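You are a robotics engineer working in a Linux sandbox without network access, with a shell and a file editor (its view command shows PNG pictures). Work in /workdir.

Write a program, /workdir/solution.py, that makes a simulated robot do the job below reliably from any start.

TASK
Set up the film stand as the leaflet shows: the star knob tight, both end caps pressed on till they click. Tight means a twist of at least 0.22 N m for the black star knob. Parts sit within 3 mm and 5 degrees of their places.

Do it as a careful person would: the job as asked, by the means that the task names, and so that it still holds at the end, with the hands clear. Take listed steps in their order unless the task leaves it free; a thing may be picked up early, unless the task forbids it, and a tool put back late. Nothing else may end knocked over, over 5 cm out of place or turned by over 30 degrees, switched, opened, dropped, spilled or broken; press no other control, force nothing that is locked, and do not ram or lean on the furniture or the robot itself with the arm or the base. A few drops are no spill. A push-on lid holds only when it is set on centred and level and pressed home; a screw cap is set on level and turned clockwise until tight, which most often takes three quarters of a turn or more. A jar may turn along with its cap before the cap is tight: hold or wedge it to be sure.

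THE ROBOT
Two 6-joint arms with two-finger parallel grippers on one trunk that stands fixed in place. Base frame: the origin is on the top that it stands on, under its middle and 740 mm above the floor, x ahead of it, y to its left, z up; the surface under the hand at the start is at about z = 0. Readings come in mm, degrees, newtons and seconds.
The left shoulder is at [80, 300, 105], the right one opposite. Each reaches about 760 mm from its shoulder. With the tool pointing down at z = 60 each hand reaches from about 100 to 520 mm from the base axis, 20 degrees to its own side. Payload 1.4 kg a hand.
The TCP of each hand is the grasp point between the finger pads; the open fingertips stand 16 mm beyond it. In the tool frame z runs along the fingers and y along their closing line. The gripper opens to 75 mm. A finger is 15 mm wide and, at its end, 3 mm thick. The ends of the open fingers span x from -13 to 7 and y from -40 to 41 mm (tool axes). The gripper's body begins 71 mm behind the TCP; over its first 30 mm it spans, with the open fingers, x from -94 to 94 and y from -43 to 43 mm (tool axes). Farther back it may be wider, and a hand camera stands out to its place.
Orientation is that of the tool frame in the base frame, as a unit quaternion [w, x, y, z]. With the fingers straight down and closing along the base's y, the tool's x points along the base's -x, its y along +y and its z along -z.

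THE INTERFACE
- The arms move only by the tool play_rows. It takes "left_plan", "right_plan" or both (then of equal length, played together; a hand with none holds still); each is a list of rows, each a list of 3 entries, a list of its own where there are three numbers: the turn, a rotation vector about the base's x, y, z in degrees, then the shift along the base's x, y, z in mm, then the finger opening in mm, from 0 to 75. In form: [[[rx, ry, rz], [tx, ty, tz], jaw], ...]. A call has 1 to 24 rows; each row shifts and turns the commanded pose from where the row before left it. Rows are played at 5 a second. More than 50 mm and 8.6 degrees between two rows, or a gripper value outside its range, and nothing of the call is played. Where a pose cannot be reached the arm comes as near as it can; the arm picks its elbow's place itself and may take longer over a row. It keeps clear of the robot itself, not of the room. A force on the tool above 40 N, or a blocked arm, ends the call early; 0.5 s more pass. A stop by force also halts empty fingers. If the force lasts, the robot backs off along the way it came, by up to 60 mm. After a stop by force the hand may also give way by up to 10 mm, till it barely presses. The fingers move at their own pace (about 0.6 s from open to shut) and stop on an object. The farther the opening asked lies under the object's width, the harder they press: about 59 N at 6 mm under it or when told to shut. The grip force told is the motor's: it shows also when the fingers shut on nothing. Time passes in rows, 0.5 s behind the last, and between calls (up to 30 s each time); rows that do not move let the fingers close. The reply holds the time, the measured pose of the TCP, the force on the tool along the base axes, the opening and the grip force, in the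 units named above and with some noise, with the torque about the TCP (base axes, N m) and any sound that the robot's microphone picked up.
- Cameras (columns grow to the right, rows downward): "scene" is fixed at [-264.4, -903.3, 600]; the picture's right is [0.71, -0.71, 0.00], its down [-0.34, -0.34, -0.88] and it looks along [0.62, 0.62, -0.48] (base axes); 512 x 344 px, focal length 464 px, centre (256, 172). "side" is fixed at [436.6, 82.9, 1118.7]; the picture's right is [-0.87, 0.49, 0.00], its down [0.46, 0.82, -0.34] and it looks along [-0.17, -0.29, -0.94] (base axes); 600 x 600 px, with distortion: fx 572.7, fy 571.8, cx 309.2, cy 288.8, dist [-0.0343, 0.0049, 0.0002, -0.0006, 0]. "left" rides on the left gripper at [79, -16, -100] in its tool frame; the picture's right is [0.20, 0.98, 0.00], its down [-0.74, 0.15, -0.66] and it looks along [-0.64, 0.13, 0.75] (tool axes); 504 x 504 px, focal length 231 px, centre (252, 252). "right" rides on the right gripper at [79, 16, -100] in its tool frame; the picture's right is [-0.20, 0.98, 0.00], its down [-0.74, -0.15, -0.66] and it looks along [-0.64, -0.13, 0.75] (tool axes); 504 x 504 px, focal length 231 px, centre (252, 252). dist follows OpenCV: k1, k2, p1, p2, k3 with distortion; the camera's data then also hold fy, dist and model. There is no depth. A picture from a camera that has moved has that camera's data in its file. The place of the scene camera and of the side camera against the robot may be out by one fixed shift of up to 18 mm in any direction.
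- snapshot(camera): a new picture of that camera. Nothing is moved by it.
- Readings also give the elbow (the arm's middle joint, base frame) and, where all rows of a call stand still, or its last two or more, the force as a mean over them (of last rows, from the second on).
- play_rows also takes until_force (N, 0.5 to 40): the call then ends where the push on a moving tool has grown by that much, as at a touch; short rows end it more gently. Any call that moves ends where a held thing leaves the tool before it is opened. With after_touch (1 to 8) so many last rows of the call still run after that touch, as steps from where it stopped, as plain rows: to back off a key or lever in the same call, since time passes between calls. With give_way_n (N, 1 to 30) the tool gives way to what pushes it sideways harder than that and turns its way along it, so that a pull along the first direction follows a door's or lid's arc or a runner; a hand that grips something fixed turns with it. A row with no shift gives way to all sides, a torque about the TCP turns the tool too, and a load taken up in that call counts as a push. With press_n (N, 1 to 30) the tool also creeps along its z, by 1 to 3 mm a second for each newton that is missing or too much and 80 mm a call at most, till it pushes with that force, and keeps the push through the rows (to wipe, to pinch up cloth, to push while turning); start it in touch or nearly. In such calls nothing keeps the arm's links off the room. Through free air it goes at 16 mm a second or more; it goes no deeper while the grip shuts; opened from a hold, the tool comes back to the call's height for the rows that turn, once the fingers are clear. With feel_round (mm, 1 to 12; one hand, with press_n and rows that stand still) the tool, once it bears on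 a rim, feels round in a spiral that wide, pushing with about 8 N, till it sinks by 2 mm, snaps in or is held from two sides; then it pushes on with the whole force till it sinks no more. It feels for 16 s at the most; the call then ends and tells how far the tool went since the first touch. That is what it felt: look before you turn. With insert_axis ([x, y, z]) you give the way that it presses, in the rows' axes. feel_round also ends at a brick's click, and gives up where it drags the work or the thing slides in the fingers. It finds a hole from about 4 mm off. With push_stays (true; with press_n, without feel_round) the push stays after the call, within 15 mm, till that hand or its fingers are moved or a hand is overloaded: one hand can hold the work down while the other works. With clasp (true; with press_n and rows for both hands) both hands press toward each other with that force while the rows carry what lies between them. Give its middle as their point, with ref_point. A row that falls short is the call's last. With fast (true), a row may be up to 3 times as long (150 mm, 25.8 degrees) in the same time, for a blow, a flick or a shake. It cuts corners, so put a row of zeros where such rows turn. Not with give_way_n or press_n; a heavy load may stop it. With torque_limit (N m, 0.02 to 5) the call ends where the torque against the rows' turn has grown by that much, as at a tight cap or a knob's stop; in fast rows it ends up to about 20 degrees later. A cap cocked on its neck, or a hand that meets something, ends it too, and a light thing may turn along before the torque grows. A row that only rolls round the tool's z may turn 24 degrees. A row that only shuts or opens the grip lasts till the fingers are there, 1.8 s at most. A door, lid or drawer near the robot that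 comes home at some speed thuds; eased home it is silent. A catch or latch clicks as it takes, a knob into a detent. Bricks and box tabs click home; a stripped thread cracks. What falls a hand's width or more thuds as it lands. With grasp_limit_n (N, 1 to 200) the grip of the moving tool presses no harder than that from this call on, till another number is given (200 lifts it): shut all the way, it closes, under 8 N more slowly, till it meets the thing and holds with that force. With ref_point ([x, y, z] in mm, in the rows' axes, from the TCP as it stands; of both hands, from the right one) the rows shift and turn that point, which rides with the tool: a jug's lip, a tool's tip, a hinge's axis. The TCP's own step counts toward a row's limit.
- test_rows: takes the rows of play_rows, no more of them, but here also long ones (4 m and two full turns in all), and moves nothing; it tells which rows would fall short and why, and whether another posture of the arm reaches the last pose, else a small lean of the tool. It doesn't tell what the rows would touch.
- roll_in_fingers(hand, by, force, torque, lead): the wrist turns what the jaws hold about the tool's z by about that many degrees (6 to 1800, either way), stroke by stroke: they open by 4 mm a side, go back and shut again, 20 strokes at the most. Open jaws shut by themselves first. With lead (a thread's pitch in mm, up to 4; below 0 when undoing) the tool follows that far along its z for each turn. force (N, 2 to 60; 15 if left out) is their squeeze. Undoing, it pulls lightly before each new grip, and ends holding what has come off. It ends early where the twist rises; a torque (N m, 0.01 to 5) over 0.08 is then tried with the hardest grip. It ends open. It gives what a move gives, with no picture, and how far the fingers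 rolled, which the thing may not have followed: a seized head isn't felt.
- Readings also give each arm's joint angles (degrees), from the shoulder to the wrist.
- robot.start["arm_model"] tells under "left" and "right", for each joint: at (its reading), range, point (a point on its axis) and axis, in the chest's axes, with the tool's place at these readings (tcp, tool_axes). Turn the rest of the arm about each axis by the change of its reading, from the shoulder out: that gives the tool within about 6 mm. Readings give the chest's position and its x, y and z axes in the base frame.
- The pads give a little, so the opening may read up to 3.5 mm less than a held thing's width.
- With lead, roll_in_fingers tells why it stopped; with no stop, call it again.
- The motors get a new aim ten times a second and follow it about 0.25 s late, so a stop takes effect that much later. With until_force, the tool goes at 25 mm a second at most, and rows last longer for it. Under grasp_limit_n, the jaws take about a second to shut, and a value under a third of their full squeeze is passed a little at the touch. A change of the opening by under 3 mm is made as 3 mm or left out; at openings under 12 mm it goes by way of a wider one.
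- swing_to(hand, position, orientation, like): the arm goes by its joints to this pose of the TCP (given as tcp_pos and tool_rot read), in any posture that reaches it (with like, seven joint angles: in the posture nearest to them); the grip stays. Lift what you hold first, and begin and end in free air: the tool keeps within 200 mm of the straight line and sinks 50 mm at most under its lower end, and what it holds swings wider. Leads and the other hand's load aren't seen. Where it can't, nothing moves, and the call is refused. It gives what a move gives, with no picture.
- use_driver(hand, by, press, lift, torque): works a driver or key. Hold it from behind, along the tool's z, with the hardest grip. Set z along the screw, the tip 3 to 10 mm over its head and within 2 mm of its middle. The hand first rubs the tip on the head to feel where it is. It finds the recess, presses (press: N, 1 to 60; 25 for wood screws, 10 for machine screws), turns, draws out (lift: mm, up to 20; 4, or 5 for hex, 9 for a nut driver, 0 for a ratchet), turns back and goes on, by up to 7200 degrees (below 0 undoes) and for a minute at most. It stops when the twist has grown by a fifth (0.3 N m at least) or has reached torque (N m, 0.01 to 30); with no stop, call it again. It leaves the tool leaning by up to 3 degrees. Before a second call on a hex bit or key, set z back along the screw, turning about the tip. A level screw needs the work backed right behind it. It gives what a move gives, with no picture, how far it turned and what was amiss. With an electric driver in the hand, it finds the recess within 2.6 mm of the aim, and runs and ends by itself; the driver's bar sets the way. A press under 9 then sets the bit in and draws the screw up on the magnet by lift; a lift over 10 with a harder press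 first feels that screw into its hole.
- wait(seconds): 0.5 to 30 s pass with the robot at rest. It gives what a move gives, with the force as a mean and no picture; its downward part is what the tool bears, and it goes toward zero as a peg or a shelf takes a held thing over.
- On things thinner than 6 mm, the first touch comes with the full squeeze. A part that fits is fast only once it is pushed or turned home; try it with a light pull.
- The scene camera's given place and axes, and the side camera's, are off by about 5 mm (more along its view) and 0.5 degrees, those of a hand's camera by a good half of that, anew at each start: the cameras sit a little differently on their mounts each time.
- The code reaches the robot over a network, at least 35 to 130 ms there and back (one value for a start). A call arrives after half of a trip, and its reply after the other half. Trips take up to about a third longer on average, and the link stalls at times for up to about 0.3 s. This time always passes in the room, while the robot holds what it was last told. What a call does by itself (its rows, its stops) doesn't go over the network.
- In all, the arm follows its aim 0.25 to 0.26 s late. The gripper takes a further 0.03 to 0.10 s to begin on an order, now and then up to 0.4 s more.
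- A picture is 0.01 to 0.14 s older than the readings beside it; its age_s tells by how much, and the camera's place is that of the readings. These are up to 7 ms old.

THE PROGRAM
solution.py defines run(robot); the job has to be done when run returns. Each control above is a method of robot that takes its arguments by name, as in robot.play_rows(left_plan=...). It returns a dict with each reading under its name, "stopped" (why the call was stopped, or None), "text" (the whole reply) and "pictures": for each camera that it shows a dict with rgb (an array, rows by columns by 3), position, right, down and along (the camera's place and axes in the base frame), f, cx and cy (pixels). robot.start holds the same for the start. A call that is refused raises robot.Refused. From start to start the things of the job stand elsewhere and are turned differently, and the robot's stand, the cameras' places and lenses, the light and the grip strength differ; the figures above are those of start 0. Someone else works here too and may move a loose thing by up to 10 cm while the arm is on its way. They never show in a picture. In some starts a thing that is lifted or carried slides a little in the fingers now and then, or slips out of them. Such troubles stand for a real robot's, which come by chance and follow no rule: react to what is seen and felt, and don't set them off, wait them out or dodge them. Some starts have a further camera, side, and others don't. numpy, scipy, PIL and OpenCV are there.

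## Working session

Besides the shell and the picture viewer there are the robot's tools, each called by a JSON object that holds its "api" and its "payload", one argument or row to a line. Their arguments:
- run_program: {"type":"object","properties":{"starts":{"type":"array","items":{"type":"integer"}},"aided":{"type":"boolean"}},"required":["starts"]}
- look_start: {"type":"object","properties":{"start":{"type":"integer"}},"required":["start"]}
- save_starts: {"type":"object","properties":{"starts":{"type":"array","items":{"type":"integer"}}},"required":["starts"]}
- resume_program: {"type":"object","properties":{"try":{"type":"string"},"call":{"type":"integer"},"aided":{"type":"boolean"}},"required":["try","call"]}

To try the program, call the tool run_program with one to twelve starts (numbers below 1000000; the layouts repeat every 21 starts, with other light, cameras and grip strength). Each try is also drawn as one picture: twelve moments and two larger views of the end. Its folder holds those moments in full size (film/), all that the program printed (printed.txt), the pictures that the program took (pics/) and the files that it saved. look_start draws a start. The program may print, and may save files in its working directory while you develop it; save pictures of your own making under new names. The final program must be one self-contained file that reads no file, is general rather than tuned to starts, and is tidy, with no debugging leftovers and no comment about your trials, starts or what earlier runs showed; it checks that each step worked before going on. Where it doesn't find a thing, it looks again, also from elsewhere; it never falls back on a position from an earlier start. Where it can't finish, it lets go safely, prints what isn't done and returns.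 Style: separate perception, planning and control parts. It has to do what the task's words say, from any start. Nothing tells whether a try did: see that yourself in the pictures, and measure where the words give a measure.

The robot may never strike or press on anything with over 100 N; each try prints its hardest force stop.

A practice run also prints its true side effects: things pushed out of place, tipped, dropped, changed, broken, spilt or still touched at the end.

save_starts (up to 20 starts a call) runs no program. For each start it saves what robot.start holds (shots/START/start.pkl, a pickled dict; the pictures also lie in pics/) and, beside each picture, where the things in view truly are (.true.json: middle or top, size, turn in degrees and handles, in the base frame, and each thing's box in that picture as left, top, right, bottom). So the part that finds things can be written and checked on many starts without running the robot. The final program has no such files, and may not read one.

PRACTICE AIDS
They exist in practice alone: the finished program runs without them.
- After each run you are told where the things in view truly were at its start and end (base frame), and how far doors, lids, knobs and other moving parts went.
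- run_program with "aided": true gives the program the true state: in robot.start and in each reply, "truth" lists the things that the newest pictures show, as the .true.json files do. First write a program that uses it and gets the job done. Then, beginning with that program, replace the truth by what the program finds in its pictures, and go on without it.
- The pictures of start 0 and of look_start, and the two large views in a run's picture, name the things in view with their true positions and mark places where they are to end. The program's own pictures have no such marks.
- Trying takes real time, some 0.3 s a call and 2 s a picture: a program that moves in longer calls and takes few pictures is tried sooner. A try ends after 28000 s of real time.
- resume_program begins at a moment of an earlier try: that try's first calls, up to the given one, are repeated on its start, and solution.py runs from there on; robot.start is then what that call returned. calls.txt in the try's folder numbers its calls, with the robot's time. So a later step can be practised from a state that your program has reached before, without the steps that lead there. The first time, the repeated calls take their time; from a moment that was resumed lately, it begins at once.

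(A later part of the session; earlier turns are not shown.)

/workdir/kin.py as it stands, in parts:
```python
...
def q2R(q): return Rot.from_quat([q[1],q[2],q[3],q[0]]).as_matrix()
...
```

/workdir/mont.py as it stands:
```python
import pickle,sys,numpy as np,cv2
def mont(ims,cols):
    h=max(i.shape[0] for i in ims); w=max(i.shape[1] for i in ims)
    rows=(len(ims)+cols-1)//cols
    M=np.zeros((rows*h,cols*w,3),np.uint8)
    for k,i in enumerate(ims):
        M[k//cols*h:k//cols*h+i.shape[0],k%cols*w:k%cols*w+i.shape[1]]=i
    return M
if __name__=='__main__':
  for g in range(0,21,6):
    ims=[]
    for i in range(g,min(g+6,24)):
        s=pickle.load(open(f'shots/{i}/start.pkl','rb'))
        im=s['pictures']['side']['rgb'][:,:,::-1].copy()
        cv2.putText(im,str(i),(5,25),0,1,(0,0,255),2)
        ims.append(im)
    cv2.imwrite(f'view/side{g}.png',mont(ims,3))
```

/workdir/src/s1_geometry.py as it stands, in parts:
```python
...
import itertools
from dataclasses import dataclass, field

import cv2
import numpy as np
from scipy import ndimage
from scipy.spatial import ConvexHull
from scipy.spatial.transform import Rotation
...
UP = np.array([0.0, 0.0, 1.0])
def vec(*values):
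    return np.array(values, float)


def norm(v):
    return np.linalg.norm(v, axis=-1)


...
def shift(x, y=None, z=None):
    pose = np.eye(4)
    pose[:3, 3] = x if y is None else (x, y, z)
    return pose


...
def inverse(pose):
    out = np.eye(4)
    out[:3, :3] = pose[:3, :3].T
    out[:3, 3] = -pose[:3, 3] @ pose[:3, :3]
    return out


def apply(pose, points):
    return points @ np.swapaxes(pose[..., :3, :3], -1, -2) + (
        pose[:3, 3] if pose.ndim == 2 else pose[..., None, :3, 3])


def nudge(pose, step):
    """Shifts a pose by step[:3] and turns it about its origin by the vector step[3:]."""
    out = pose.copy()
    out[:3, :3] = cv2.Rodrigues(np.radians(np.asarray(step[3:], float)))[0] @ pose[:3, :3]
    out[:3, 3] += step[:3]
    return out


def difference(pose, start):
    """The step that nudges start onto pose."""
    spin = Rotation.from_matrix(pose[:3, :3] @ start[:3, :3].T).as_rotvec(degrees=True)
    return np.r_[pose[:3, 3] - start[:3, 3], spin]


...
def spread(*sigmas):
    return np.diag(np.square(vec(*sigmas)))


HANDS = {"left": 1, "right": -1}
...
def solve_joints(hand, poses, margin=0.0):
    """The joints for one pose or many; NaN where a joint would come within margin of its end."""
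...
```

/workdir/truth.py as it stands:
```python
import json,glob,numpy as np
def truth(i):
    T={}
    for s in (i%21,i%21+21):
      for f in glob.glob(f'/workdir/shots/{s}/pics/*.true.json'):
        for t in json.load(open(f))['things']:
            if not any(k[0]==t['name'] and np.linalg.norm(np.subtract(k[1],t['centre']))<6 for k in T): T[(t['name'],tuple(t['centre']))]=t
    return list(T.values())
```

{"api": "run_program", "payload": {
  "starts": [11,12,13,14,15,16,17,18,19,20]
}}

```text
start 11: the program ran to its end; ended at 66 s after 52 calls; force stops 0; side effects: none; picture: runs/011_start11/film.png
truly, at the start (base frame, mm): cork brake disc middle [318.0, 544.0, 5.0], turned 53.0 degrees; red core plug middle [196.0, 286.0, 15.0], turned -39.0 degrees; black film roll middle [488.0, 206.0, 30.0], turned 71.0 degrees; yellow core plug middle [505.0, 428.0, 15.0], turned -92.0 degrees; steel pressure ring middle [478.0, 355.0, 5.0], turned -102.0 degrees; white guide roller middle [368.0, 84.0, 38.0], turned -19.0 degrees; white guide roller middle [204.0, 89.0, 38.0], turned -64.0 degrees; tie bar middle [189.0, 110.0, 5.0], turned 21.0 degrees; black star knob middle [454.0, -112.0, 12.0], turned -44.0 degrees; green end cap middle [297.0, 292.0, 8.0], turned -57.0 degrees; green end cap middle [337.0, -107.0, 8.0], turned 31.0 degrees; leaflet middle [658.0, 209.0, 133.0], turned -91.0 degrees; roller holder middle [420.0, 15.0, 20.0], turned -90.0 degrees
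truly, at the end (base frame, mm): cork brake disc middle [318.0, 544.0, 5.0], turned 53.0 degrees; red core plug middle [196.0, 286.0, 15.0], turned -39.0 degrees; black film roll middle [488.0, 206.0, 30.0], turned 71.0 degrees; yellow core plug middle [505.0, 428.0, 15.0], turned -92.0 degrees; steel pressure ring middle [478.0, 355.0, 5.0], turned -102.0 degrees; white guide roller middle [368.0, 84.0, 38.0], turned -19.0 degrees; white guide roller middle [204.0, 89.0, 38.0], turned -64.0 degrees; tie bar middle [189.0, 110.0, 5.0], turned 21.0 degrees; black star knob middle [454.0, -112.0, 12.0], turned -44.0 degrees; green end cap middle [297.0, 292.0, 8.0], turned -57.0 degrees; green end cap middle [337.0, -107.0, 8.0], turned 31.0 degrees; roller holder middle [420.0, 15.0, 20.0], turned -90.0 degrees; leaflet middle [658.0, 209.0, 133.0], turned -91.0 degrees
move left [398.6 297.1 167. ] err [ -1.3   0.6 -10.6] [ 0.  -0.2  0.1] F [-3.1, -1.1, -0.8] M [0.01, -0.01, 0.02] w 75.0 0.1 t 1.0 ['left hand out of reach, approached as far as the arm can: row 2 (row 2: joint 4 at its end (1 is at the shoulder); short by 10.0 mm and 0.0 degrees)']

start 12: the program ran to its end; ended at 57 s after 44 calls; force stops 0; side effects: none; picture: runs/011_start12/film.png
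truly, at the start (base frame, mm): cork brake disc middle [496.0, 259.0, 5.0], turned 18.0 degrees; red core plug middle [304.0, 263.0, 15.0], turned 29.0 degrees; black film roll middle [516.0, 453.0, 30.0], turned 21.0 degrees; yellow core plug middle [520.0, 126.0, 15.0], turned 78.0 degrees; steel pressure ring middle [365.0, 400.0, 5.0], turned -62.0 degrees; white guide roller middle [237.0, -84.0, 50.0], turned 148.0 degrees; white guide roller middle [387.0, 39.0, 38.0], turned 32.0 degrees; tie bar middle [181.0, 239.0, 5.0], turned -159.0 degrees; black star knob middle [347.0, -225.0, 12.0], turned -49.0 degrees; green end cap middle [217.0, 51.0, 8.0], turned 42.0 degrees; green end cap middle [137.0, 33.0, 8.0], turned -146.0 degrees; roller holder middle [216.0, -72.0, 20.0], turned -136.0 degrees; leaflet middle [585.0, -51.0, 133.0], turned -134.0 degrees
truly, at the end (base frame, mm): cork brake disc middle [496.0, 259.0, 5.0], turned 18.0 degrees; red core plug middle [304.0, 263.0, 15.0], turned 29.0 degrees; black film roll middle [516.0, 453.0, 30.0], turned 21.0 degrees; yellow core plug middle [520.0, 126.0, 15.0], turned 78.0 degrees; steel pressure ring middle [365.0, 400.0, 5.0], turned -62.0 degrees; white guide roller middle [237.0, -84.0, 50.0], turned 148.0 degrees; white guide roller middle [387.0, 39.0, 38.0], turned 32.0 degrees; tie bar middle [181.0, 239.0, 5.0], turned -159.0 degrees; black star knob middle [347.0, -225.0, 12.0], turned -49.0 degrees; green end cap middle [217.0, 51.0, 8.0], turned 42.0 degrees; green end cap middle [137.0, 33.0, 8.0], turned -146.0 degrees; roller holder middle [216.0, -72.0, 20.0], turned -136.0 degrees; leaflet middle [585.0, -51.0, 133.0], turned -134.0 degrees
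move left [398.6 297.8 168.6] err [ -0.5  -0.5 -13.2] [ 0.  -0.2  0. ] F [-1.9, -0.4, -1.3] M [0.01, 0.0, 0.03] w 74.9 0.1 t 1.5 ['left hand out of reach, approached as far as the arm can: row 2 (row 2: joint 4 at its end (1 is at the shoulder); short by 14.0 mm and 0.0 degrees)']

start 13: the program ran to its end; ended at 62 s after 52 calls; force stops 0; side effects: none; picture: runs/011_start13/film.png
truly, at the start (base frame, mm): cork brake disc middle [227.0, 266.0, 5.0], turned 145.0 degrees; red core plug middle [330.0, 409.0, 15.0], turned -174.0 degrees; black film roll middle [352.0, 547.0, 30.0], turned 76.0 degrees; yellow core plug middle [234.0, 474.0, 15.0], turned 76.0 degrees; steel pressure ring middle [454.0, 564.0, 5.0], turned -147.0 degrees; white guide roller middle [350.0, -160.0, 38.0], turned 111.0 degrees; white guide roller middle [363.0, 10.0, 11.0], turned 109.0 degrees; tie bar middle [480.0, -89.0, 5.0], turned -9.0 degrees; black star knob middle [221.0, 141.0, 12.0], turned -62.0 degrees; green end cap middle [281.0, 141.0, 8.0], turned 96.0 degrees; green end cap middle [326.0, -43.0, 8.0], turned -72.0 degrees; roller holder middle [427.0, 33.0, 20.0], turned -72.0 degrees
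truly, at the end (base frame, mm): cork brake disc middle [227.0, 266.0, 5.0], turned 145.0 degrees; red core plug middle [330.0, 409.0, 15.0], turned -174.0 degrees; black film roll middle [352.0, 547.0, 30.0], turned 76.0 degrees; yellow core plug middle [234.0, 474.0, 15.0], turned 76.0 degrees; steel pressure ring middle [454.0, 564.0, 5.0], turned -147.0 degrees; white guide roller middle [350.0, -160.0, 38.0], turned 111.0 degrees; white guide roller middle [363.0, 10.0, 11.0], turned 109.0 degrees; tie bar middle [480.0, -89.0, 5.0], turned -9.0 degrees; black star knob middle [221.0, 141.0, 12.0], turned -62.0 degrees; green end cap middle [281.0, 141.0, 8.0], turned 96.0 degrees; green end cap middle [326.0, -43.0, 8.0], turned -72.0 degrees; leaflet middle [605.0, 282.0, 133.0], turned -94.0 degrees; roller holder middle [427.0, 33.0, 20.0], turned -72.0 degrees

start 14: the program ran to its end; ended at 62 s after 52 calls; force stops 0; side effects: none; picture: runs/011_start14/film.png
truly, at the start (base frame, mm): cork brake disc middle [442.0, 46.0, 5.0], turned 152.0 degrees; red core plug middle [429.0, 146.0, 15.0], turned 39.0 degrees; black film roll middle [231.0, 114.0, 30.0], turned 87.0 degrees; yellow core plug middle [146.0, -104.0, 15.0], turned -95.0 degrees; steel pressure ring middle [284.0, -95.0, 5.0], turned -143.0 degrees; white guide roller middle [458.0, -163.0, 38.0], turned 3.0 degrees; white guide roller middle [376.0, -312.0, 50.0], turned 154.0 degrees; tie bar middle [522.0, -667.0, 5.0], turned 80.0 degrees; black star knob middle [393.0, -595.0, 12.0], turned 19.0 degrees; green end cap middle [390.0, -101.0, 8.0], turned 38.0 degrees; green end cap middle [244.0, -446.0, 8.0], turned -37.0 degrees; roller holder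 middle [420.0, -485.0, 20.0], turned -90.0 degrees
truly, at the end (base frame, mm): cork brake disc middle [442.0, 46.0, 5.0], turned 152.0 degrees; red core plug middle [429.0, 146.0, 15.0], turned 39.0 degrees; black film roll middle [231.0, 114.0, 30.0], turned 87.0 degrees; yellow core plug middle [146.0, -104.0, 15.0], turned -95.0 degrees; steel pressure ring middle [284.0, -95.0, 5.0], turned -143.0 degrees; white guide roller middle [458.0, -163.0, 38.0], turned 3.0 degrees; white guide roller middle [376.0, -312.0, 50.0], turned 154.0 degrees; tie bar middle [522.0, -667.0, 5.0], turned 80.0 degrees; black star knob middle [393.0, -595.0, 12.0], turned 19.0 degrees; green end cap middle [390.0, -101.0, 8.0], turned 38.0 degrees; green end cap middle [244.0, -446.0, 8.0], turned -37.0 degrees; leaflet middle [622.0, -282.0, 133.0], turned -92.0 degrees; roller holder middle [420.0, -485.0, 20.0], turned -90.0 degrees

start 15: the program ran to its end; ended at 57 s after 44 calls; force stops 0; side effects: none; picture: runs/011_start15/film.png
truly, at the start (base frame, mm): cork brake disc middle [322.0, 265.0, 5.0], turned 102.0 degrees; red core plug middle [535.0, 234.0, 15.0], turned 157.0 degrees; black film roll middle [587.0, 314.0, 30.0], turned -175.0 degrees; yellow core plug middle [241.0, 365.0, 15.0], turned -54.0 degrees; steel pressure ring middle [646.0, 420.0, 5.0], turned 8.0 degrees; white guide roller middle [132.0, -103.0, 38.0], turned 8.0 degrees; white guide roller middle [91.0, -50.0, 38.0], turned 30.0 degrees; tie bar middle [360.0, -19.0, 5.0], turned 30.0 degrees; black star knob middle [314.0, -189.0, 12.0], turned 99.0 degrees; green end cap middle [431.0, 36.0, 8.0], turned -139.0 degrees; green end cap middle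 [176.0, -178.0, 8.0], turned 137.0 degrees; roller holder middle [237.0, -74.0, 20.0], turned -135.0 degrees; leaflet middle [553.0, -40.0, 133.0], turned -132.0 degrees
truly, at the end (base frame, mm): cork brake disc middle [322.0, 265.0, 5.0], turned 102.0 degrees; red core plug middle [535.0, 234.0, 15.0], turned 157.0 degrees; black film roll middle [587.0, 314.0, 30.0], turned -175.0 degrees; yellow core plug middle [241.0, 365.0, 15.0], turned -54.0 degrees; steel pressure ring middle [646.0, 420.0, 5.0], turned 8.0 degrees; white guide roller middle [132.0, -103.0, 38.0], turned 8.0 degrees; white guide roller middle [91.0, -50.0, 38.0], turned 30.0 degrees; tie bar middle [360.0, -19.0, 5.0], turned 30.0 degrees; black star knob middle [314.0, -189.0, 12.0], turned 99.0 degrees; green end cap middle [431.0, 36.0, 8.0], turned -139.0 degrees; green end cap middle [176.0, -178.0, 8.0], turned 137.0 degrees; roller holder middle [237.0, -74.0, 20.0], turned -135.0 degrees; leaflet middle [553.0, -40.0, 133.0], turned -132.0 degrees
move left [398.7 297.2 166.5] err [ -0.4  -0.2 -10.5] [ 0.  -0.2  0. ] F [-2.1, 0.3, -1.3] M [0.0, -0.01, 0.0] w 75.0 0.0 t 1.0 ['left hand out of reach, approached as far as the arm can: row 2 (row 2: joint 4 at its end (1 is at the shoulder); short by 11.0 mm and 0.0 degrees)']

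start 16: the program ran to its end; ended at 58 s after 44 calls; force stops 0; side effects: none; picture: runs/011_start16/film.png
truly, at the start (base frame, mm): cork brake disc middle [482.0, 83.0, 5.0], turned 116.0 degrees; red core plug middle [651.0, 247.0, 15.0], turned -156.0 degrees; black film roll middle [436.0, 418.0, 30.0], turned -16.0 degrees; yellow core plug middle [284.0, 227.0, 15.0], turned -117.0 degrees; steel pressure ring middle [533.0, 390.0, 5.0], turned -151.0 degrees; white guide roller middle [113.0, -113.0, 38.0], turned -106.0 degrees; white guide roller middle [277.0, 95.0, 50.0], turned -74.0 degrees; tie bar middle [166.0, 188.0, 5.0], turned -180.0 degrees; black star knob middle [290.0, -229.0, 12.0], turned 156.0 degrees; green end cap middle [106.0, 105.0, 8.0], turned -134.0 degrees; green end cap middle [339.0, -41.0, 8.0], turned -180.0 degrees; roller holder middle [237.0, -74.0, 20.0], turned -135.0 degrees; leaflet middle [563.0, -69.0, 133.0], turned -136.0 degrees
truly, at the end (base frame, mm): cork brake disc middle [482.0, 83.0, 5.0], turned 116.0 degrees; red core plug middle [651.0, 247.0, 15.0], turned -156.0 degrees; black film roll middle [436.0, 418.0, 30.0], turned -16.0 degrees; yellow core plug middle [284.0, 227.0, 15.0], turned -117.0 degrees; steel pressure ring middle [533.0, 390.0, 5.0], turned -151.0 degrees; white guide roller middle [113.0, -113.0, 38.0], turned -106.0 degrees; white guide roller middle [277.0, 95.0, 50.0], turned -74.0 degrees; tie bar middle [166.0, 188.0, 5.0], turned -180.0 degrees; black star knob middle [290.0, -229.0, 12.0], turned 156.0 degrees; green end cap middle [106.0, 105.0, 8.0], turned -134.0 degrees; green end cap middle [339.0, -41.0, 8.0], turned -180.0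 degrees; roller holder middle [237.0, -74.0, 20.0], turned -135.0 degrees; leaflet middle [563.0, -69.0, 133.0], turned -136.0 degrees
move left [399.  297.  165.8] err [ -0.5   0.5 -10.5] [ 0.  -0.3  0.1] F [-3.9, -1.2, -1.5] M [0.0, 0.0, -0.01] w 75.0 0.0 t 1.0 ['left hand out of reach, approached as far as the arm can: row 2 (row 2: joint 4 at its end (1 is at the shoulder); short by 10.0 mm and 0.0 degrees)']

start 17: the program ran to its end; ended at 59 s after 44 calls; force stops 0; side effects: none; picture: runs/011_start17/film.png
truly, at the start (base frame, mm): cork brake disc middle [236.0, -126.0, 5.0], turned 140.0 degrees; red core plug middle [163.0, -214.0, 15.0], turned -84.0 degrees; black film roll middle [164.0, 25.0, 30.0], turned 127.0 degrees; yellow core plug middle [394.0, -49.0, 15.0], turned -46.0 degrees; steel pressure ring middle [185.0, -77.0, 5.0], turned -168.0 degrees; white guide roller middle [352.0, -188.0, 50.0], turned -68.0 degrees; white guide roller middle [478.0, -190.0, 38.0], turned 83.0 degrees; tie bar middle [249.0, -260.0, 5.0], turned 4.0 degrees; black star knob middle [565.0, -538.0, 12.0], turned -82.0 degrees; green end cap middle [481.0, -352.0, 8.0], turned 17.0 degrees; green end cap middle [700.0, -390.0, 8.0], turned 78.0 degrees; roller holder middle [569.0, -329.0, 20.0], turned -45.0 degrees; leaflet middle [632.0, -58.0, 133.0], turned -51.0 degrees
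truly, at the end (base frame, mm): cork brake disc middle [236.0, -126.0, 5.0], turned 140.0 degrees; red core plug middle [163.0, -214.0, 15.0], turned -84.0 degrees; black film roll middle [164.0, 25.0, 30.0], turned 127.0 degrees; yellow core plug middle [394.0, -49.0, 15.0], turned -46.0 degrees; steel pressure ring middle [185.0, -77.0, 5.0], turned -168.0 degrees; white guide roller middle [352.0, -188.0, 50.0], turned -68.0 degrees; white guide roller middle [478.0, -190.0, 38.0], turned 83.0 degrees; tie bar middle [249.0, -260.0, 5.0], turned 4.0 degrees; black star knob middle [565.0, -538.0, 12.0], turned -82.0 degrees; green end cap middle [481.0, -352.0, 8.0], turned 17.0 degrees; green end cap middle [700.0, -390.0, 8.0], turned 78.0 degrees; roller holder middle [569.0, -329.0, 20.0], turned -45.0 degrees; leaflet middle [632.0, -58.0, 133.0], turned -51.0 degrees
move left [357.6 264.3 142.6] err [-0.4 -1.7  0.5] [ 0.1  0.2 -0.1] F [3.8, -1.4, 2.0] M [-0.15, 0.11, 0.1] w 75.0 0.0 t 1.0 ['the left forearm leant on something, up to 10 N']
move left [244.2 275.6 280.3] err [ 3.4  0.  -0.4] [-0.   0.   0.5] F [0.0, -0.4, 0.0] M [-0.01, 0.02, 0.05] w 75.0 0.0 t 2.8 ['the left forearm leant on something, up to 5 N']
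move right [ 398.9 -297.5  165.9] err [ -0.2   0.  -10.8] [ 0.  -0.3  0.1] F [-2.0, 0.4, -1.9] M [-0.04, -0.03, 0.03] w 75.0 0.1 t 6.8 ['right hand out of reach, approached as far as the arm can: row 2 (row 2: joint 4 at its end (1 is at the shoulder); short by 11.0 mm and 0.0 degrees)']

start 18: the program ran to its end; ended at 64 s after 52 calls; force stops 0; side effects: none; picture: runs/011_start18/film.png
truly, at the start (base frame, mm): cork brake disc middle [356.0, 434.0, 5.0], turned 73.0 degrees; red core plug middle [437.0, 541.0, 15.0], turned 108.0 degrees; black film roll middle [228.0, 291.0, 30.0], turned 10.0 degrees; yellow core plug middle [314.0, 626.0, 15.0], turned -132.0 degrees; steel pressure ring middle [470.0, 359.0, 5.0], turned 171.0 degrees; white guide roller middle [487.0, -15.0, 38.0], turned 134.0 degrees; white guide roller middle [391.0, 110.0, 38.0], turned 65.0 degrees; tie bar middle [248.0, 148.0, 5.0], turned 153.0 degrees; black star knob middle [406.0, -153.0, 12.0], turned -151.0 degrees; green end cap middle [495.0, 168.0, 8.0], turned -10.0 degrees; green end cap middle [260.0, 42.0, 8.0], turned 40.0 degrees; leaflet middle [630.0, 191.0, 133.0], turned -94.0 degrees; roller holder middle [420.0, 15.0, 20.0], turned -90.0 degrees
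truly, at the end (base frame, mm): cork brake disc middle [356.0, 434.0, 5.0], turned 73.0 degrees; red core plug middle [437.0, 541.0, 15.0], turned 108.0 degrees; black film roll middle [228.0, 291.0, 30.0], turned 10.0 degrees; yellow core plug middle [314.0, 626.0, 15.0], turned -132.0 degrees; steel pressure ring middle [470.0, 359.0, 5.0], turned 171.0 degrees; white guide roller middle [487.0, -15.0, 38.0], turned 134.0 degrees; white guide roller middle [391.0, 110.0, 38.0], turned 65.0 degrees; tie bar middle [248.0, 148.0, 5.0], turned 153.0 degrees; black star knob middle [406.0, -153.0, 12.0], turned -151.0 degrees; green end cap middle [495.0, 168.0, 8.0], turned -10.0 degrees; green end cap middle [260.0, 42.0, 8.0], turned 40.0 degrees; roller holder middle [420.0, 15.0, 20.0], turned -90.0 degrees; leaflet middle [630.0, 191.0, 133.0], turned -94.0 degrees
move left [399.3 297.2 160.5] err [ 0.1 -0.8 -5.7] [ 0.  -0.3 -0.1] F [-1.6, -0.5, -1.5] M [-0.01, 0.0, -0.02] w 74.9 0.0 t 1.0 ['left hand out of reach, approached as far as the arm can: row 2 (row 2: joint 4 at its end (1 is at the shoulder); short by 4.0 mm and 0.0 degrees)']

start 19: the program ran to its end; ended at 59 s after 44 calls; force stops 0; side effects: none; picture: runs/011_start19/film.png
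truly, at the start (base frame, mm): cork brake disc middle [499.0, 417.0, 5.0], turned 60.0 degrees; red core plug middle [751.0, 280.0, 15.0], turned 161.0 degrees; black film roll middle [515.0, 148.0, 30.0], turned -128.0 degrees; yellow core plug middle [674.0, 458.0, 15.0], turned -119.0 degrees; steel pressure ring middle [315.0, 296.0, 5.0], turned 43.0 degrees; white guide roller middle [403.0, 205.0, 50.0], turned -168.0 degrees; white guide roller middle [436.0, 55.0, 38.0], turned 135.0 degrees; tie bar middle [354.0, -167.0, 5.0], turned -143.0 degrees; black star knob middle [223.0, -186.0, 12.0], turned -170.0 degrees; green end cap middle [230.0, 132.0, 8.0], turned 3.0 degrees; green end cap middle [139.0, 76.0, 8.0], turned 113.0 degrees; roller holder middle [272.0, -39.0, 20.0], turned -135.0 degrees; leaflet middle [598.0, -8.0, 133.0], turned -138.0 degrees
truly, at the end (base frame, mm): cork brake disc middle [499.0, 417.0, 5.0], turned 60.0 degrees; red core plug middle [751.0, 280.0, 15.0], turned 161.0 degrees; black film roll middle [515.0, 148.0, 30.0], turned -128.0 degrees; yellow core plug middle [674.0, 458.0, 15.0], turned -119.0 degrees; steel pressure ring middle [315.0, 296.0, 5.0], turned 43.0 degrees; white guide roller middle [403.0, 205.0, 50.0], turned -168.0 degrees; white guide roller middle [436.0, 55.0, 38.0], turned 135.0 degrees; tie bar middle [354.0, -167.0, 5.0], turned -143.0 degrees; black star knob middle [223.0, -186.0, 12.0], turned -170.0 degrees; green end cap middle [230.0, 132.0, 8.0], turned 3.0 degrees; green end cap middle [139.0, 76.0, 8.0], turned 113.0 degrees; roller holder middle [272.0, -39.0, 20.0], turned -135.0 degrees
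move left [399.1 297.  166.3] err [ -0.1  -0.6 -10.6] [ 0.1 -0.3 -0.1] F [0.8, 0.1, -0.4] M [0.0, -0.02, 0.0] w 75.0 0.0 t 1.1 ['left hand out of reach, approached as far as the arm can: row 2 (row 2: joint 4 at its end (1 is at the shoulder); short by 10.0 mm and 0.0 degrees)']

start 20: the program ran to its end; ended at 64 s after 52 calls; force stops 0; side effects: none; picture: runs/011_start20/film.png
truly, at the start (base frame, mm): cork brake disc middle [283.0, -61.0, 5.0], turned -166.0 degrees; red core plug middle [106.0, -58.0, 15.0], turned 118.0 degrees; black film roll middle [254.0, 177.0, 30.0], turned 20.0 degrees; yellow core plug middle [481.0, -165.0, 15.0], turned 96.0 degrees; steel pressure ring middle [456.0, 5.0, 5.0], turned 119.0 degrees; white guide roller middle [319.0, -266.0, 50.0], turned 156.0 degrees; white guide roller middle [484.0, -467.0, 38.0], turned -26.0 degrees; tie bar middle [182.0, -386.0, 5.0], turned -109.0 degrees; black star knob middle [448.0, -588.0, 12.0], turned 10.0 degrees; green end cap middle [223.0, -272.0, 8.0], turned -108.0 degrees; green end cap middle [261.0, -477.0, 8.0], turned -15.0 degrees; roller holder middle [420.0, -485.0, 20.0], turned -90.0 degrees
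truly, at the end (base frame, mm): cork brake disc middle [283.0, -61.0, 5.0], turned -166.0 degrees; red core plug middle [106.0, -58.0, 15.0], turned 118.0 degrees; black film roll middle [254.0, 177.0, 30.0], turned 20.0 degrees; yellow core plug middle [481.0, -165.0, 15.0], turned 96.0 degrees; steel pressure ring middle [456.0, 5.0, 5.0], turned 119.0 degrees; white guide roller middle [319.0, -266.0, 50.0], turned 156.0 degrees; white guide roller middle [484.0, -467.0, 38.0], turned -26.0 degrees; tie bar middle [182.0, -386.0, 5.0], turned -109.0 degrees; black star knob middle [448.0, -588.0, 12.0], turned 10.0 degrees; green end cap middle [223.0, -272.0, 8.0], turned -108.0 degrees; green end cap middle [261.0, -477.0, 8.0], turned -15.0 degrees; roller holder middle [420.0, -485.0, 20.0], turned -90.0 degrees; leaflet middle [629.0, -272.0, 133.0], turned -90.0 degrees
move left [399.1 297.4 166.6] err [ -1.   -0.4 -10.7] [ 0.  -0.3  0. ] F [-4.3, -0.1, -2.6] M [0.02, -0.01, -0.08] w 75.0 0.1 t 1.0 ['left hand out of reach, approached as far as the arm can: row 2 (row 2: joint 4 at its end (1 is at the shoulder); short by 10.0 mm and 0.0 degrees)']
```

```bash
cd /workdir
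python - <<'E'
import re,json
txt=open('/workdir/truth.py').read()
open('/workdir/truth.py','w').write(txt+'''
_t=truth
def truth(i):
    T=_t(i); X={13:(605,282,-94),14:(622,-282,-92),20:(629,-272,-90)}.get(i%21)
    return T+([dict(name='leaflet',centre=[X[0],X[1],133],yaw=X[2],tilt=0)] if X and not any(t['name']=='leaflet' for t in T) else [])
''')
E
cat > src/s2_models.py <<'E'


# ======================================================================================
# Models: the shapes of the parts, the stand and the robot
# ======================================================================================

def along_line(a, b, spacing):
    """Rows of a point, and the stretch of line that it stands for, from a to b."""
    count = max(1, round(norm(b - a) / spacing))
    return [(a + (b - a) * (k + 0.5) / count, (b - a) / count) for k in range(count)]


class Solid:
    """A convex body. An edge sample holds a point, a tangent and the normals on both sides."""

    def __init__(self, corners):
        corners = np.asarray(corners, float)
        hull = ConvexHull(corners)
        self.corners = corners[hull.vertices]
        self.planes = np.unique(hull.equations.round(5), axis=0)
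        self.middle = (corners.min(0) + corners.max(0)) / 2
        self.radius = norm(corners - self.middle).max()
        normals, edges = hull.equations[:, :3], []
        for face, others in enumerate(hull.neighbors):
            for k, other in enumerate(others):
                if face < other and normals[face] @ normals[other] < 0.9999:
                    ends = corners[np.delete(hull.simplices[face], k)]
                    edges += [(*sample, normals[face], normals[other])
                              for sample in along_line(*ends, max(1.5, self.radius / 40))]
        self.edges = np.array(edges)

    def distance(self, points):
        return (points @ self.planes[:, :3].T + self.planes[:, 3]).max(-1)

    def entry(self, eye, rays, swell):
        """At what multiple of each ray it enters the swollen body; infinity where it misses."""
        result = np.full(len(rays), np.inf)
        near = norm(np.cross(rays, self.middle - eye)) < (self.radius + 2 * abs(swell)) * norm(rays)
        if near.any():
            speed = rays[near] @ self.planes[:, :3].T + 1e-9
            reach = (swell - self.planes[:, 3] - self.planes[:, :3] @ eye) / speed
            enter = np.where(speed < 0, reach, 0).max(1)
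            leave = np.where(speed > 0, reach, np.inf).min(1)
            result[near] = np.where(enter < leave, enter, np.inf)
        return result


def circle(radius, z, at=(0, 0), sides=40):
    a = np.linspace(0, 2 * np.pi, sides, endpoint=False)
    return np.c_[at[0] + radius * np.cos(a), at[1] + radius * np.sin(a), np.full(sides, z)]


def lathe(*profile, at=(0, 0), sides=40):
    """A convex turned body from (radius, height) pairs."""
    return Solid(np.vstack([circle(radius, z, at, sides) for radius, z in profile]))


def block(xs, ys, zs):
    return Solid(list(itertools.product(xs, ys, zs)))


def rim(radius, z, facing=1, at=(0, 0)):
    """Edge samples round a hole in a level face."""
    points = circle(radius, z, at, max(16, int(4 * radius)))
    tangents = (np.roll(points, -1, 0) - np.roll(points, 1, 0)) / 2
    normals = np.tile(UP * facing, (len(points), 1))
    return np.stack([points, tangents, normals, normals], 1)


class Shape:
    """A thing made of convex bodies, with the rims of its holes."""

    def __init__(self, *solids, rims=()):
        self.solids = solids
        self.edges = np.concatenate([solid.edges for solid in solids] + list(rims))
        self.corners = np.vstack([solid.corners for solid in solids])
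        self.height = self.corners[:, 2].max()
        self.radius = norm(self.corners[:, :2]).max()

    def distance(self, points):
        return np.min([solid.distance(points) for solid in self.solids], 0)

    def entry(self, eye, rays, swell):
        return np.min([solid.entry(eye, rays, swell) for solid in self.solids], 0)
E
cat > src/s3_vision.py <<'E'


# ======================================================================================
# Perception: fitting shapes to pictures
# ======================================================================================

def sample(image, pixels, method=cv2.INTER_LINEAR):
    """The image's values at a two-dimensional array of pixel positions."""
    return cv2.remap(image, pixels.astype(np.float32), None, method, borderMode=cv2.BORDER_REPLICATE)


class Picture:
    """A hand camera's picture with its edges and colours, and how the arm stood for it."""

    def __init__(self, hand, data, joints, jaw):
        self.hand, self.joints, self.jaw = hand, joints, jaw
        self.rgb = np.asarray(data["rgb"])
        self.focal, self.centre = data["f"], vec(data["cx"], data["cy"]) - 0.5
        self.size = vec(*self.rgb.shape[1::-1])
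        self.masks = {}

    @cached_property
    def slopes(self):
        """Gradients of brightness and of two colour differences, against the local brightness."""
        mix = np.float32([[0.3, 0.5, 0.2], [-0.8, 1.6, -0.8], [0.7, 0, -0.7]])
        image = cv2.GaussianBlur(cv2.transform(self.rgb.astype(np.float32), mix), (0, 0), 0.6)
        level = cv2.GaussianBlur(image[..., 0], (0, 0), 6)[..., None] + 40
        return [cv2.Scharr(image, -1, dx, 1 - dx) / (32 * level) for dx in (1, 0)]

    @cached_property
    def edge_field(self):
        """Edge strength from 0 to 1 as a vector that turns twice as fast as the edge."""
        gx, gy = self.slopes
        doubled = np.dstack([(gx * gx - gy * gy).sum(2), 2 * (gx * gy).sum(2)])
        return doubled / (norm(doubled)[..., None] + 0.035 ** 2)

    @cached_property
    def tones(self):
        """Logarithmic brightness, greenness and warmth."""
        mix = np.float32([[0.3, 0.5, 0.2], [-0.5, 1, -0.5], [0.5, 0, -0.5]])
        return cv2.transform(np.log(cv2.GaussianBlur(self.rgb.astype(np.float32), (0, 0), 0.8) + 4), mix)

    def pixels(self, points):
        """Where points given in the camera's axes appear."""
        return points[..., :2] / np.maximum(points[..., 2:], 1) * self.focal + self.centre

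    def rays(self, pixels):
        flat = (pixels - self.centre) / self.focal
        return np.concatenate([flat, np.ones_like(flat[..., :1])], -1)

    def inside(self, pixels, border=3):
        return np.all((pixels > border) & (pixels < self.size - 1 - border), -1)

    def nearest_edges(self, pixels, normals, reach):
        """How far along each normal the best edge lies, and how clear it is from 0 to 1."""
        steps = np.arange(-reach - 1, reach + 1.01, 0.5)
        line = pixels[:, None] + normals[:, None] * steps[:, None]
        gx, gy = (sample(slope, line, cv2.INTER_CUBIC) for slope in self.slopes)
        nx, ny = normals.T[:, :, None, None]
        across, lengthwise = norm(gx * nx + gy * ny), norm(gx * ny - gy * nx)
        before, here, after = across[:, :-2], across[:, 1:-1], across[:, 2:]
        power = np.maximum(here ** 2 - 3 * lengthwise[:, 1:-1] ** 2, 0)
        clear = (here >= before) * (here >= after) * power / (power + 0.02 ** 2)
        best = (clear * here ** 0.5 * np.exp(-(steps[1:-1] / reach) ** 2)).argmax(1)
        a, b, c, clear = (v[np.arange(len(best)), best] for v in (before, here, after, clear))
        return steps[best + 1] + 0.25 * np.clip((c - a) / (2 * b - a - c + 1e-9), -1, 1), clear


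@dataclass
class View:
    """A picture with its camera's place, the colour masks for it and what may hide things in it."""
    picture: Picture
    camera: np.ndarray
    table_tone: np.ndarray
    screens: list = field(default_factory=list)

    def mask(self, colour):
        masks = self.picture.masks
        if colour not in masks:
            masks[colour] = colour_mask(self.picture, self.table_tone, colour)
        return masks[colour]

    def pixels(self, points):
        return self.picture.pixels(apply(inverse(self.camera), points))

    def ground(self, pixels, height):
        """Where the rays through pixels come down to a height."""
        rays = self.picture.rays(pixels) @ self.camera[:3, :3].T
        drop = (height - self.camera[2, 3]) / np.minimum(rays[..., 2:], -0.02)
        return self.camera[:3, 3] + rays * drop

    def open_to(self, points):
        """Which points lie in the picture and are hidden by none of the screens."""
        eye = self.camera[:3, 3]
        shown = self.picture.inside(self.pixels(points))
        for shape, pose, swell in self.screens:
            if shown.any():
                shown[shown] = shape.entry(
                    apply(inverse(pose), eye), (points[shown] - eye) @ pose[:3, :3], swell) > 1
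        return shown


class Outline:
    """The edges of a shape as a view would show them, and how they move when it is nudged."""

    def __init__(self, view, shape, pose, most=160):
        eye = apply(inverse(pose), view.camera[:3, 3])
        edges = shape.edges
        facing = np.einsum("nij,nj->ni", edges[:, 2:], eye - edges[:, 0]) > 0
        bend = (edges[:, 2] * edges[:, 3]).sum(1)
        border = facing[:, 0] != facing[:, 1]
        keep = border | (facing.all(1) & ((bend < 0.6) | (bend > 0.99999)))
        edges, border = edges[keep], border[keep]
        rays = edges[:, 0] - eye
        length = norm(np.cross(rays, edges[:, 1])) / norm(rays) ** 2 * view.picture.focal
        count = np.cumsum(length) // max(2.0, length.sum() / (1.5 * most))
        keep = np.diff(count, prepend=-1) > 0
        edges, border, rays = edges[keep], border[keep], rays[keep]
        entry = shape.entry(eye, rays, -0.25)
        points = apply(pose, edges[:, 0])
        keep = (entry > 1) & view.open_to(points)
        self.share = keep.sum() / max(1, (entry > 1).sum())
        self.outer = (border & np.isinf(entry))[keep]
        edges, rays, points = edges[keep], rays[keep], points[keep]
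        normals = np.cross(rays, edges[:, 1])
        normals *= np.where((normals * edges[:, 2:].sum(1)).sum(1) < 0, -1, 1)[:, None]
        normals = (normals @ pose[:3, :3].T @ view.camera[:3, :3])[:, :2]
        self.normals = normals / (norm(normals)[:, None] + 1e-9)
        self.pixels = view.pixels(points)
        arms = points - pose[:3, 3]
        moves = [np.broadcast_to(axis, arms.shape) for axis in np.eye(3)]
        moves += [np.radians(np.cross(axis, arms)) for axis in np.eye(3)]
        self.motion = np.stack([view.pixels(points + move * 0.01) - self.pixels for move in moves], -1) * 100

    def scores(self, view, steps, colour, blur):
        """How well edges and colour agree with the outline after each of the steps."""
        pixels = self.pixels + np.einsum("nik,sk->sni", self.motion, steps)
        low = np.maximum(pixels.min((0, 1)) - 8, 0).astype(int).clip(0, view.picture.size.astype(int) - 4)
        high = np.maximum(pixels.max((0, 1)) + 9, low + 4).astype(int)

        def soften(image):
            return cv2.GaussianBlur(image[low[1]:high[1], low[0]:high[0]], (0, 0), blur)

        nx, ny = self.normals.T
        doubled = sample(soften(view.picture.edge_field), pixels - low)
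        score = doubled[..., 0] * (nx * nx - ny * ny) + doubled[..., 1] * 2 * nx * ny
        if colour and self.outer.any():
            mask, step = soften(view.mask(colour)), self.normals * (1.5 + blur / 2)
            score += self.outer * (sample(mask, pixels - low - step) - 0.7 * sample(mask, pixels - low + step))
        return score.mean(1)


@dataclass
class Fit:
    """A shape's pose in one view. Support is the share of its outline that the picture confirms."""
    pose: np.ndarray
    cov: np.ndarray
    support: float = 0.0
    tint: float = 0.0
    share: float = 0.0
    count: int = 0

    @property
    def quality(self):
        return self.support * self.tint


def search_pose(view, shape, colour, pose, cov):
    """Draws poses from the prior and narrows in on those that match the picture best."""
    random = np.random.default_rng(0)
    weights, step, scatter = np.linalg.inv(cov), np.zeros(6), cov
    for _ in range(6):
        outline = Outline(view, shape, nudge(pose, step), most=70)
        if len(outline.pixels) < 8:
            break
        wander = np.sqrt(np.einsum("nik,kl,nil->n", outline.motion, scatter, outline.motion).mean())
        if wander < 0.9:
            break
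        trials = random.standard_normal((900 if wander > 5 else 300, 6)) @ np.linalg.cholesky(scatter).T * 1.4
        trials[0] = 0
        scores = outline.scores(view, trials, colour, np.clip(wander / 4, 0.7, 3))
        scores -= 0.006 * np.einsum("si,ij,sj->s", trials + step, weights, trials + step)
        best = trials[np.argsort(-scores)[:12]]
        scatter = 0.5 * np.cov(best.T) + 0.12 * scatter
        step = step + best[0]
    return step


def fit_pose(view, shape, colour, pose, cov, search=True):
    """The most likely pose of a shape, given a prior pose, its covariance and the view."""
    step = np.r_[search_pose(view, shape, colour, pose, cov) if search else np.zeros(6), 0]
    prior = block_diag(np.linalg.inv(cov), 1 / 0.15 ** 2)
    for reach in (2.5, 2.0, 1.5, 1.5):
        outline = Outline(view, shape, nudge(pose, step[:6]))
        if len(outline.pixels) < 8:
            return Fit(pose, cov)
        offsets, clear = view.picture.nearest_edges(outline.pixels, outline.normals, reach)
        slopes = np.c_[np.einsum("ni,nik->nk", outline.normals, outline.motion), outline.outer]
        offsets, change = offsets - step[6] * outline.outer, np.zeros(7)
        for scale in (reach / 2, reach / 3, reach / 4):
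            weights = clear / (1 + ((offsets - slopes @ change) / scale) ** 2) ** 2 / 0.4 ** 2
            information = slopes.T @ (slopes * weights[:, None]) + prior
            change = np.linalg.solve(information, slopes.T @ (weights * offsets) - prior @ step)
        step += change
    agreed = (np.abs(offsets - slopes @ change) < 0.8) & (clear > 0.35)
    tint = 1.0
    if colour and outline.outer.any():
        tint = sample(view.mask(colour), (outline.pixels - 2 * outline.normals)[None, outline.outer]).mean()
    return Fit(nudge(pose, step[:6]), np.linalg.inv(information)[:6, :6],
               agreed.mean(), float(tint), outline.share, len(agreed))


def colour_mask(picture, table_tone, colour):
    """Marks the pixels of a colour, judged against the table's tone so that the light drops out."""
    level, green, warm = np.moveaxis(picture.tones - np.float32([0, *table_tone]), -1, 0)
    like_table = (np.abs(green) < 0.05) & (np.abs(warm) < 0.09)
    light = level - np.percentile(level[like_table] if like_table.sum() > 2000 else level, 70)
    tests = {
        "table": lambda: like_table & (light > -1.0),
        "blue": lambda: (warm < -0.27) & (green < 0.12) & (light > -1.6),
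        "red": lambda: (green < -0.5) & (warm > 0.3),
        "yellow": lambda: (warm > 0.5) & (green > 0.05),
        "brown": lambda: (warm > 0.2) & (green < -0.03) & (green > -0.35),
        "green": lambda: (green > 0.17) & (warm < 0.25) & (light > -1.6),
        "black": lambda: light < -0.85,
        "pale": lambda: (green < -0.045) & (green > -0.25) & (np.abs(warm) < 0.2) & (light > -1.0),
    }
    return tests[colour]().astype(np.float32)
E
python - <<'E'
s=open('/workdir/src/s1_geometry.py').read()
s=s.replace("from dataclasses import dataclass, field\n","from dataclasses import dataclass, field\nfrom functools import cached_property, lru_cache\n").replace("from scipy.spatial import ConvexHull","from scipy.linalg import block_diag\nfrom scipy.spatial import ConvexHull")
open('/workdir/src/s1_geometry.py','w').write(s)
E
cat > build.py <<'E'
import glob,sys
def text(): return ''.join(open(f).read() for f in sorted(glob.glob('/workdir/src/s*.py')))
open('/workdir/sol.py','w').write(text())
E
cat > dev.py <<'E'
import build,pickle,glob,sys,time
from sol import *
from kin import q2R
from mont import mont
from truth import truth
np.set_printoptions(suppress=True,precision=2,linewidth=200)
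def campose(d):
    C=np.array([d['right'],d['down'],d['along']]).T; u,_,v=np.linalg.svd(C); T=np.eye(4); T[:3,:3]=u@v; T[:3,3]=d['position']; return T
def toolpose(r,h):
    W=np.eye(4); W[:3,:3]=q2R(r[h+'_tool_rot']); W[:3,3]=r[h+'_tcp_pos']; return W
def loadlog(f):
    log=pickle.load(open(f,'rb')); st=log[0][1]; M={h:inverse(toolpose(st,h))@campose(st['pictures'][h]) for h in HANDS}; out=[]; last=st
    for tag,r,_ in log:
        if 'left_tcp_pos' in r: last=r
        for h in HANDS:
            if h in r.get('pictures',{}):
                d=r['pictures'][h]; out.append(Picture(h,d,solve_joints(h,campose(d)@inverse(M[h]),-5),last[h+'_gripper_width']))
    return out
def survey(i): return loadlog(glob.glob(f'/workdir/runs/01[01]_start{i}/log.pkl')[0])
def draw(view,shape,pose,k=4,pad=14,size=None,im=None):
    o=Outline(view,shape,pose,most=300)
    if len(o.pixels)==0: return np.zeros((50,50,3),np.uint8)
    lo=np.maximum(o.pixels.min(0)-pad,0).astype(int); hi=np.minimum(o.pixels.max(0)+pad,503).astype(int)
    if size: k=size/max(hi-lo)
    c=cv2.resize(view.picture.rgb[lo[1]:hi[1],lo[0]:hi[0],::-1],None,fx=k,fy=k,interpolation=cv2.INTER_CUBIC)
    for p,ou in zip(o.pixels,o.outer): cv2.circle(c,tuple((((p-lo+.5)*k-.5)*16).astype(int).tolist()),14,(255,0,255) if ou else (255,255,0),-1,cv2.LINE_AA,4)
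    return c
E
cat > t1.py <<'E'
from dev import *
D=pickle.load(open('cal1.pkl','rb'))
box=Shape(block((-60,60),(-115,115),(0,12)))
ims=[]
for s in (13,35):
  for I in D[s][3:45:11]:
    T=np.eye(4);T[:3,:3]=I['C'];T[:3,3]=I['p']
    v=View(Picture('left',dict(rgb=I['rgb'],f=230.7,cx=252,cy=252),None,75),T,vec(.155,0))
    t=time.time(); f=fit_pose(v,box,'blue',nudge(np.eye(4),[8,-10,4,1,-1,3]),spread(10,10,6,1.5,1.5,3)); print(time.time()-t,difference(f.pose,np.eye(4)),f.support,f.tint,f.share,f.count)
    ims.append(draw(v,box,f.pose,size=400))
cv2.imwrite('view/a.png',mont(ims,4))
E
python t1.py
```

```text
0.08359241485595703 [-3.16  2.35  2.66  0.01 -0.68  0.16] 0.8375 0.5954574346542358 1.0 240
0.07454943656921387 [-1.87  1.68  1.48  0.01  0.08 -0.05] 0.6916666666666667 0.7909223437309265 1.0 240
0.0715327262878418 [-1.66  0.21  1.92  0.18 -0.95  0.17] 0.9375 0.6390647292137146 1.0 240
0.06967020034790039 [-2.1  -0.75  2.91  0.03 -1.31  0.08] 0.9294605809128631 0.6788151860237122 1.0 241
0.06075859069824219 [-2.78 -2.76  3.08  0.08 -0.56  0.03] 0.8416666666666667 0.7516651749610901 1.0 240
0.0696263313293457 [-2.2  -0.7   1.87 -0.04 -1.06 -0.07] 0.7773109243697479 0.6257394552230835 1.0 238
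0.07047843933105469 [-1.28  0.24  2.06  0.09 -1.12  0.07] 0.8464730290456431 0.8184481263160706 1.0 241
0.07620072364807129 [-1.95  0.35  2.53  0.08 -2.06  0.03] 0.8583333333333333 0.8688040971755981 1.0 240
```

```bash
cd /workdir
python -c "
from dev import *
D=pickle.load(open('cal1.pkl','rb'))
I=D[35][14]; im=I['rgb'][:,:,::-1]
J=cv2.imread('runs/004_start0/pics/002_right.png')
T=np.eye(4);T[:3,:3]=I['C'];T[:3,3]=I['p']
v=View(Picture('left',dict(rgb=I['rgb'],f=230.7,cx=252,cy=252),None,75),T,vec(.155,0))
a=draw(v,Shape(block((-60,60),(-115,115),(0,12))),np.eye(4),size=750)
cv2.imwrite('view/a.png',mont([a,cv2.resize(J[0:220,130:450],None,fx=2.5,fy=2.5,interpolation=cv2.INTER_CUBIC)],2))"
```

```text
(no output)
```

View /workdir/view/a.png

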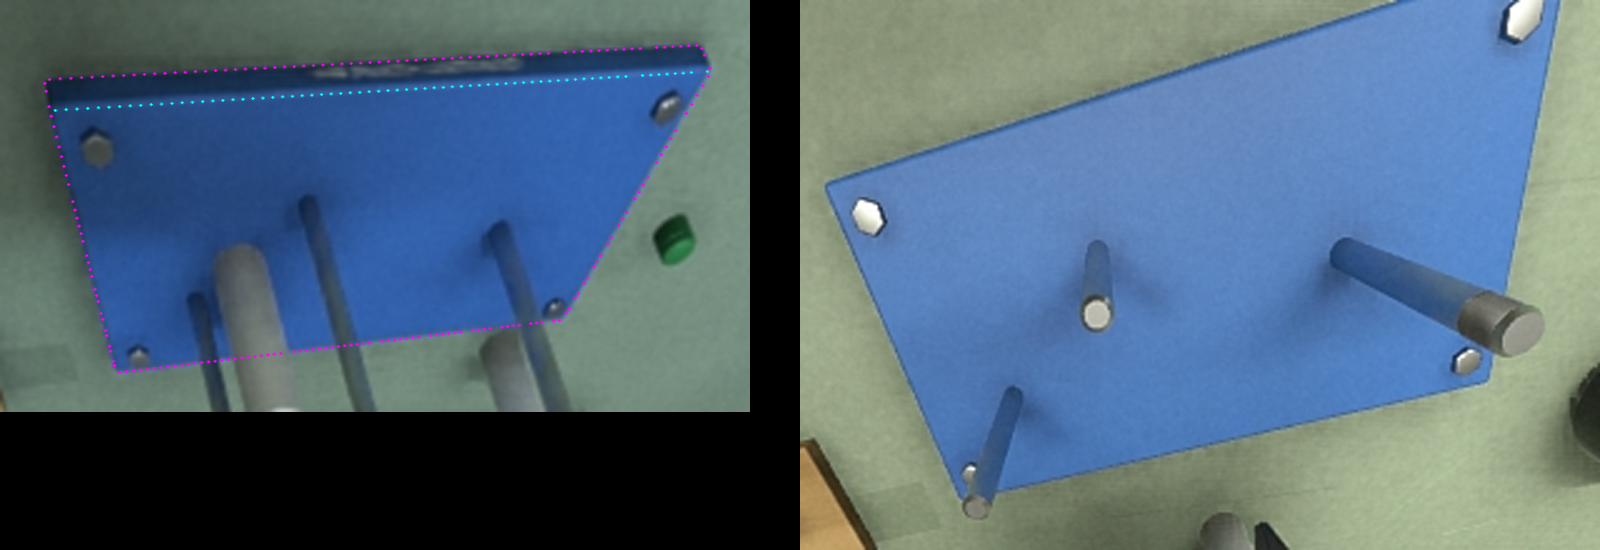

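```bash
cd /workdir; sed -i 's/        self.pixels = view.pixels(points)$/        self.points, self.pixels = points, view.pixels(points)/' src/s3_vision.py
cat > t2.py <<'E'
from dev import *
import json
def pic(f):
    d=json.load(open(f[:-4]+'.json')); d['rgb']=cv2.imread(f)[:,:,::-1].copy(); return Picture('right',d,None,75),campose(d)
box=Shape(block((-60,60),(-115,115),(0,12)))
p,C=pic('runs/004_start0/pics/002_right.png'); v=View(p,C,vec(.155,0.02))
P0=shift(368,-254,0); f=fit_pose(v,box,'blue',P0,spread(10,10,8,2,2,3)); print(f.support,difference(f.pose,P0))
v.camera=inverse(f.pose)@C; print(v.ground(np.array([[348,102],[249,101],[216,158.]]),12))
for z in (105,110,125,130): print(z,v.ground(np.array([[(1520-800)/2.5+130,329/2.5],[(1097-800)/2.5+130,314/2.5],[(977-800)/2.5+130,508/2.5]]),z)[:,:2].ravel())
E
python t2.py
```

```text
0.9432989690721649 [ 4.05 -5.58 -0.49 -0.46 -1.23  1.26]
[[  1.47  56.62  12.  ]
 [-19.63 -29.69  12.  ]
 [ 20.77 -74.43  12.  ]]
105 [  7.34  67.9  -19.06 -29.95  22.04 -75.8 ]
110 [  5.47  64.9  -20.06 -29.7   19.68 -74.04]
125 [ -0.14  55.92 -23.05 -28.97  12.61 -68.75]
130 [ -2.01  52.92 -24.04 -28.72  10.26 -66.99]
```

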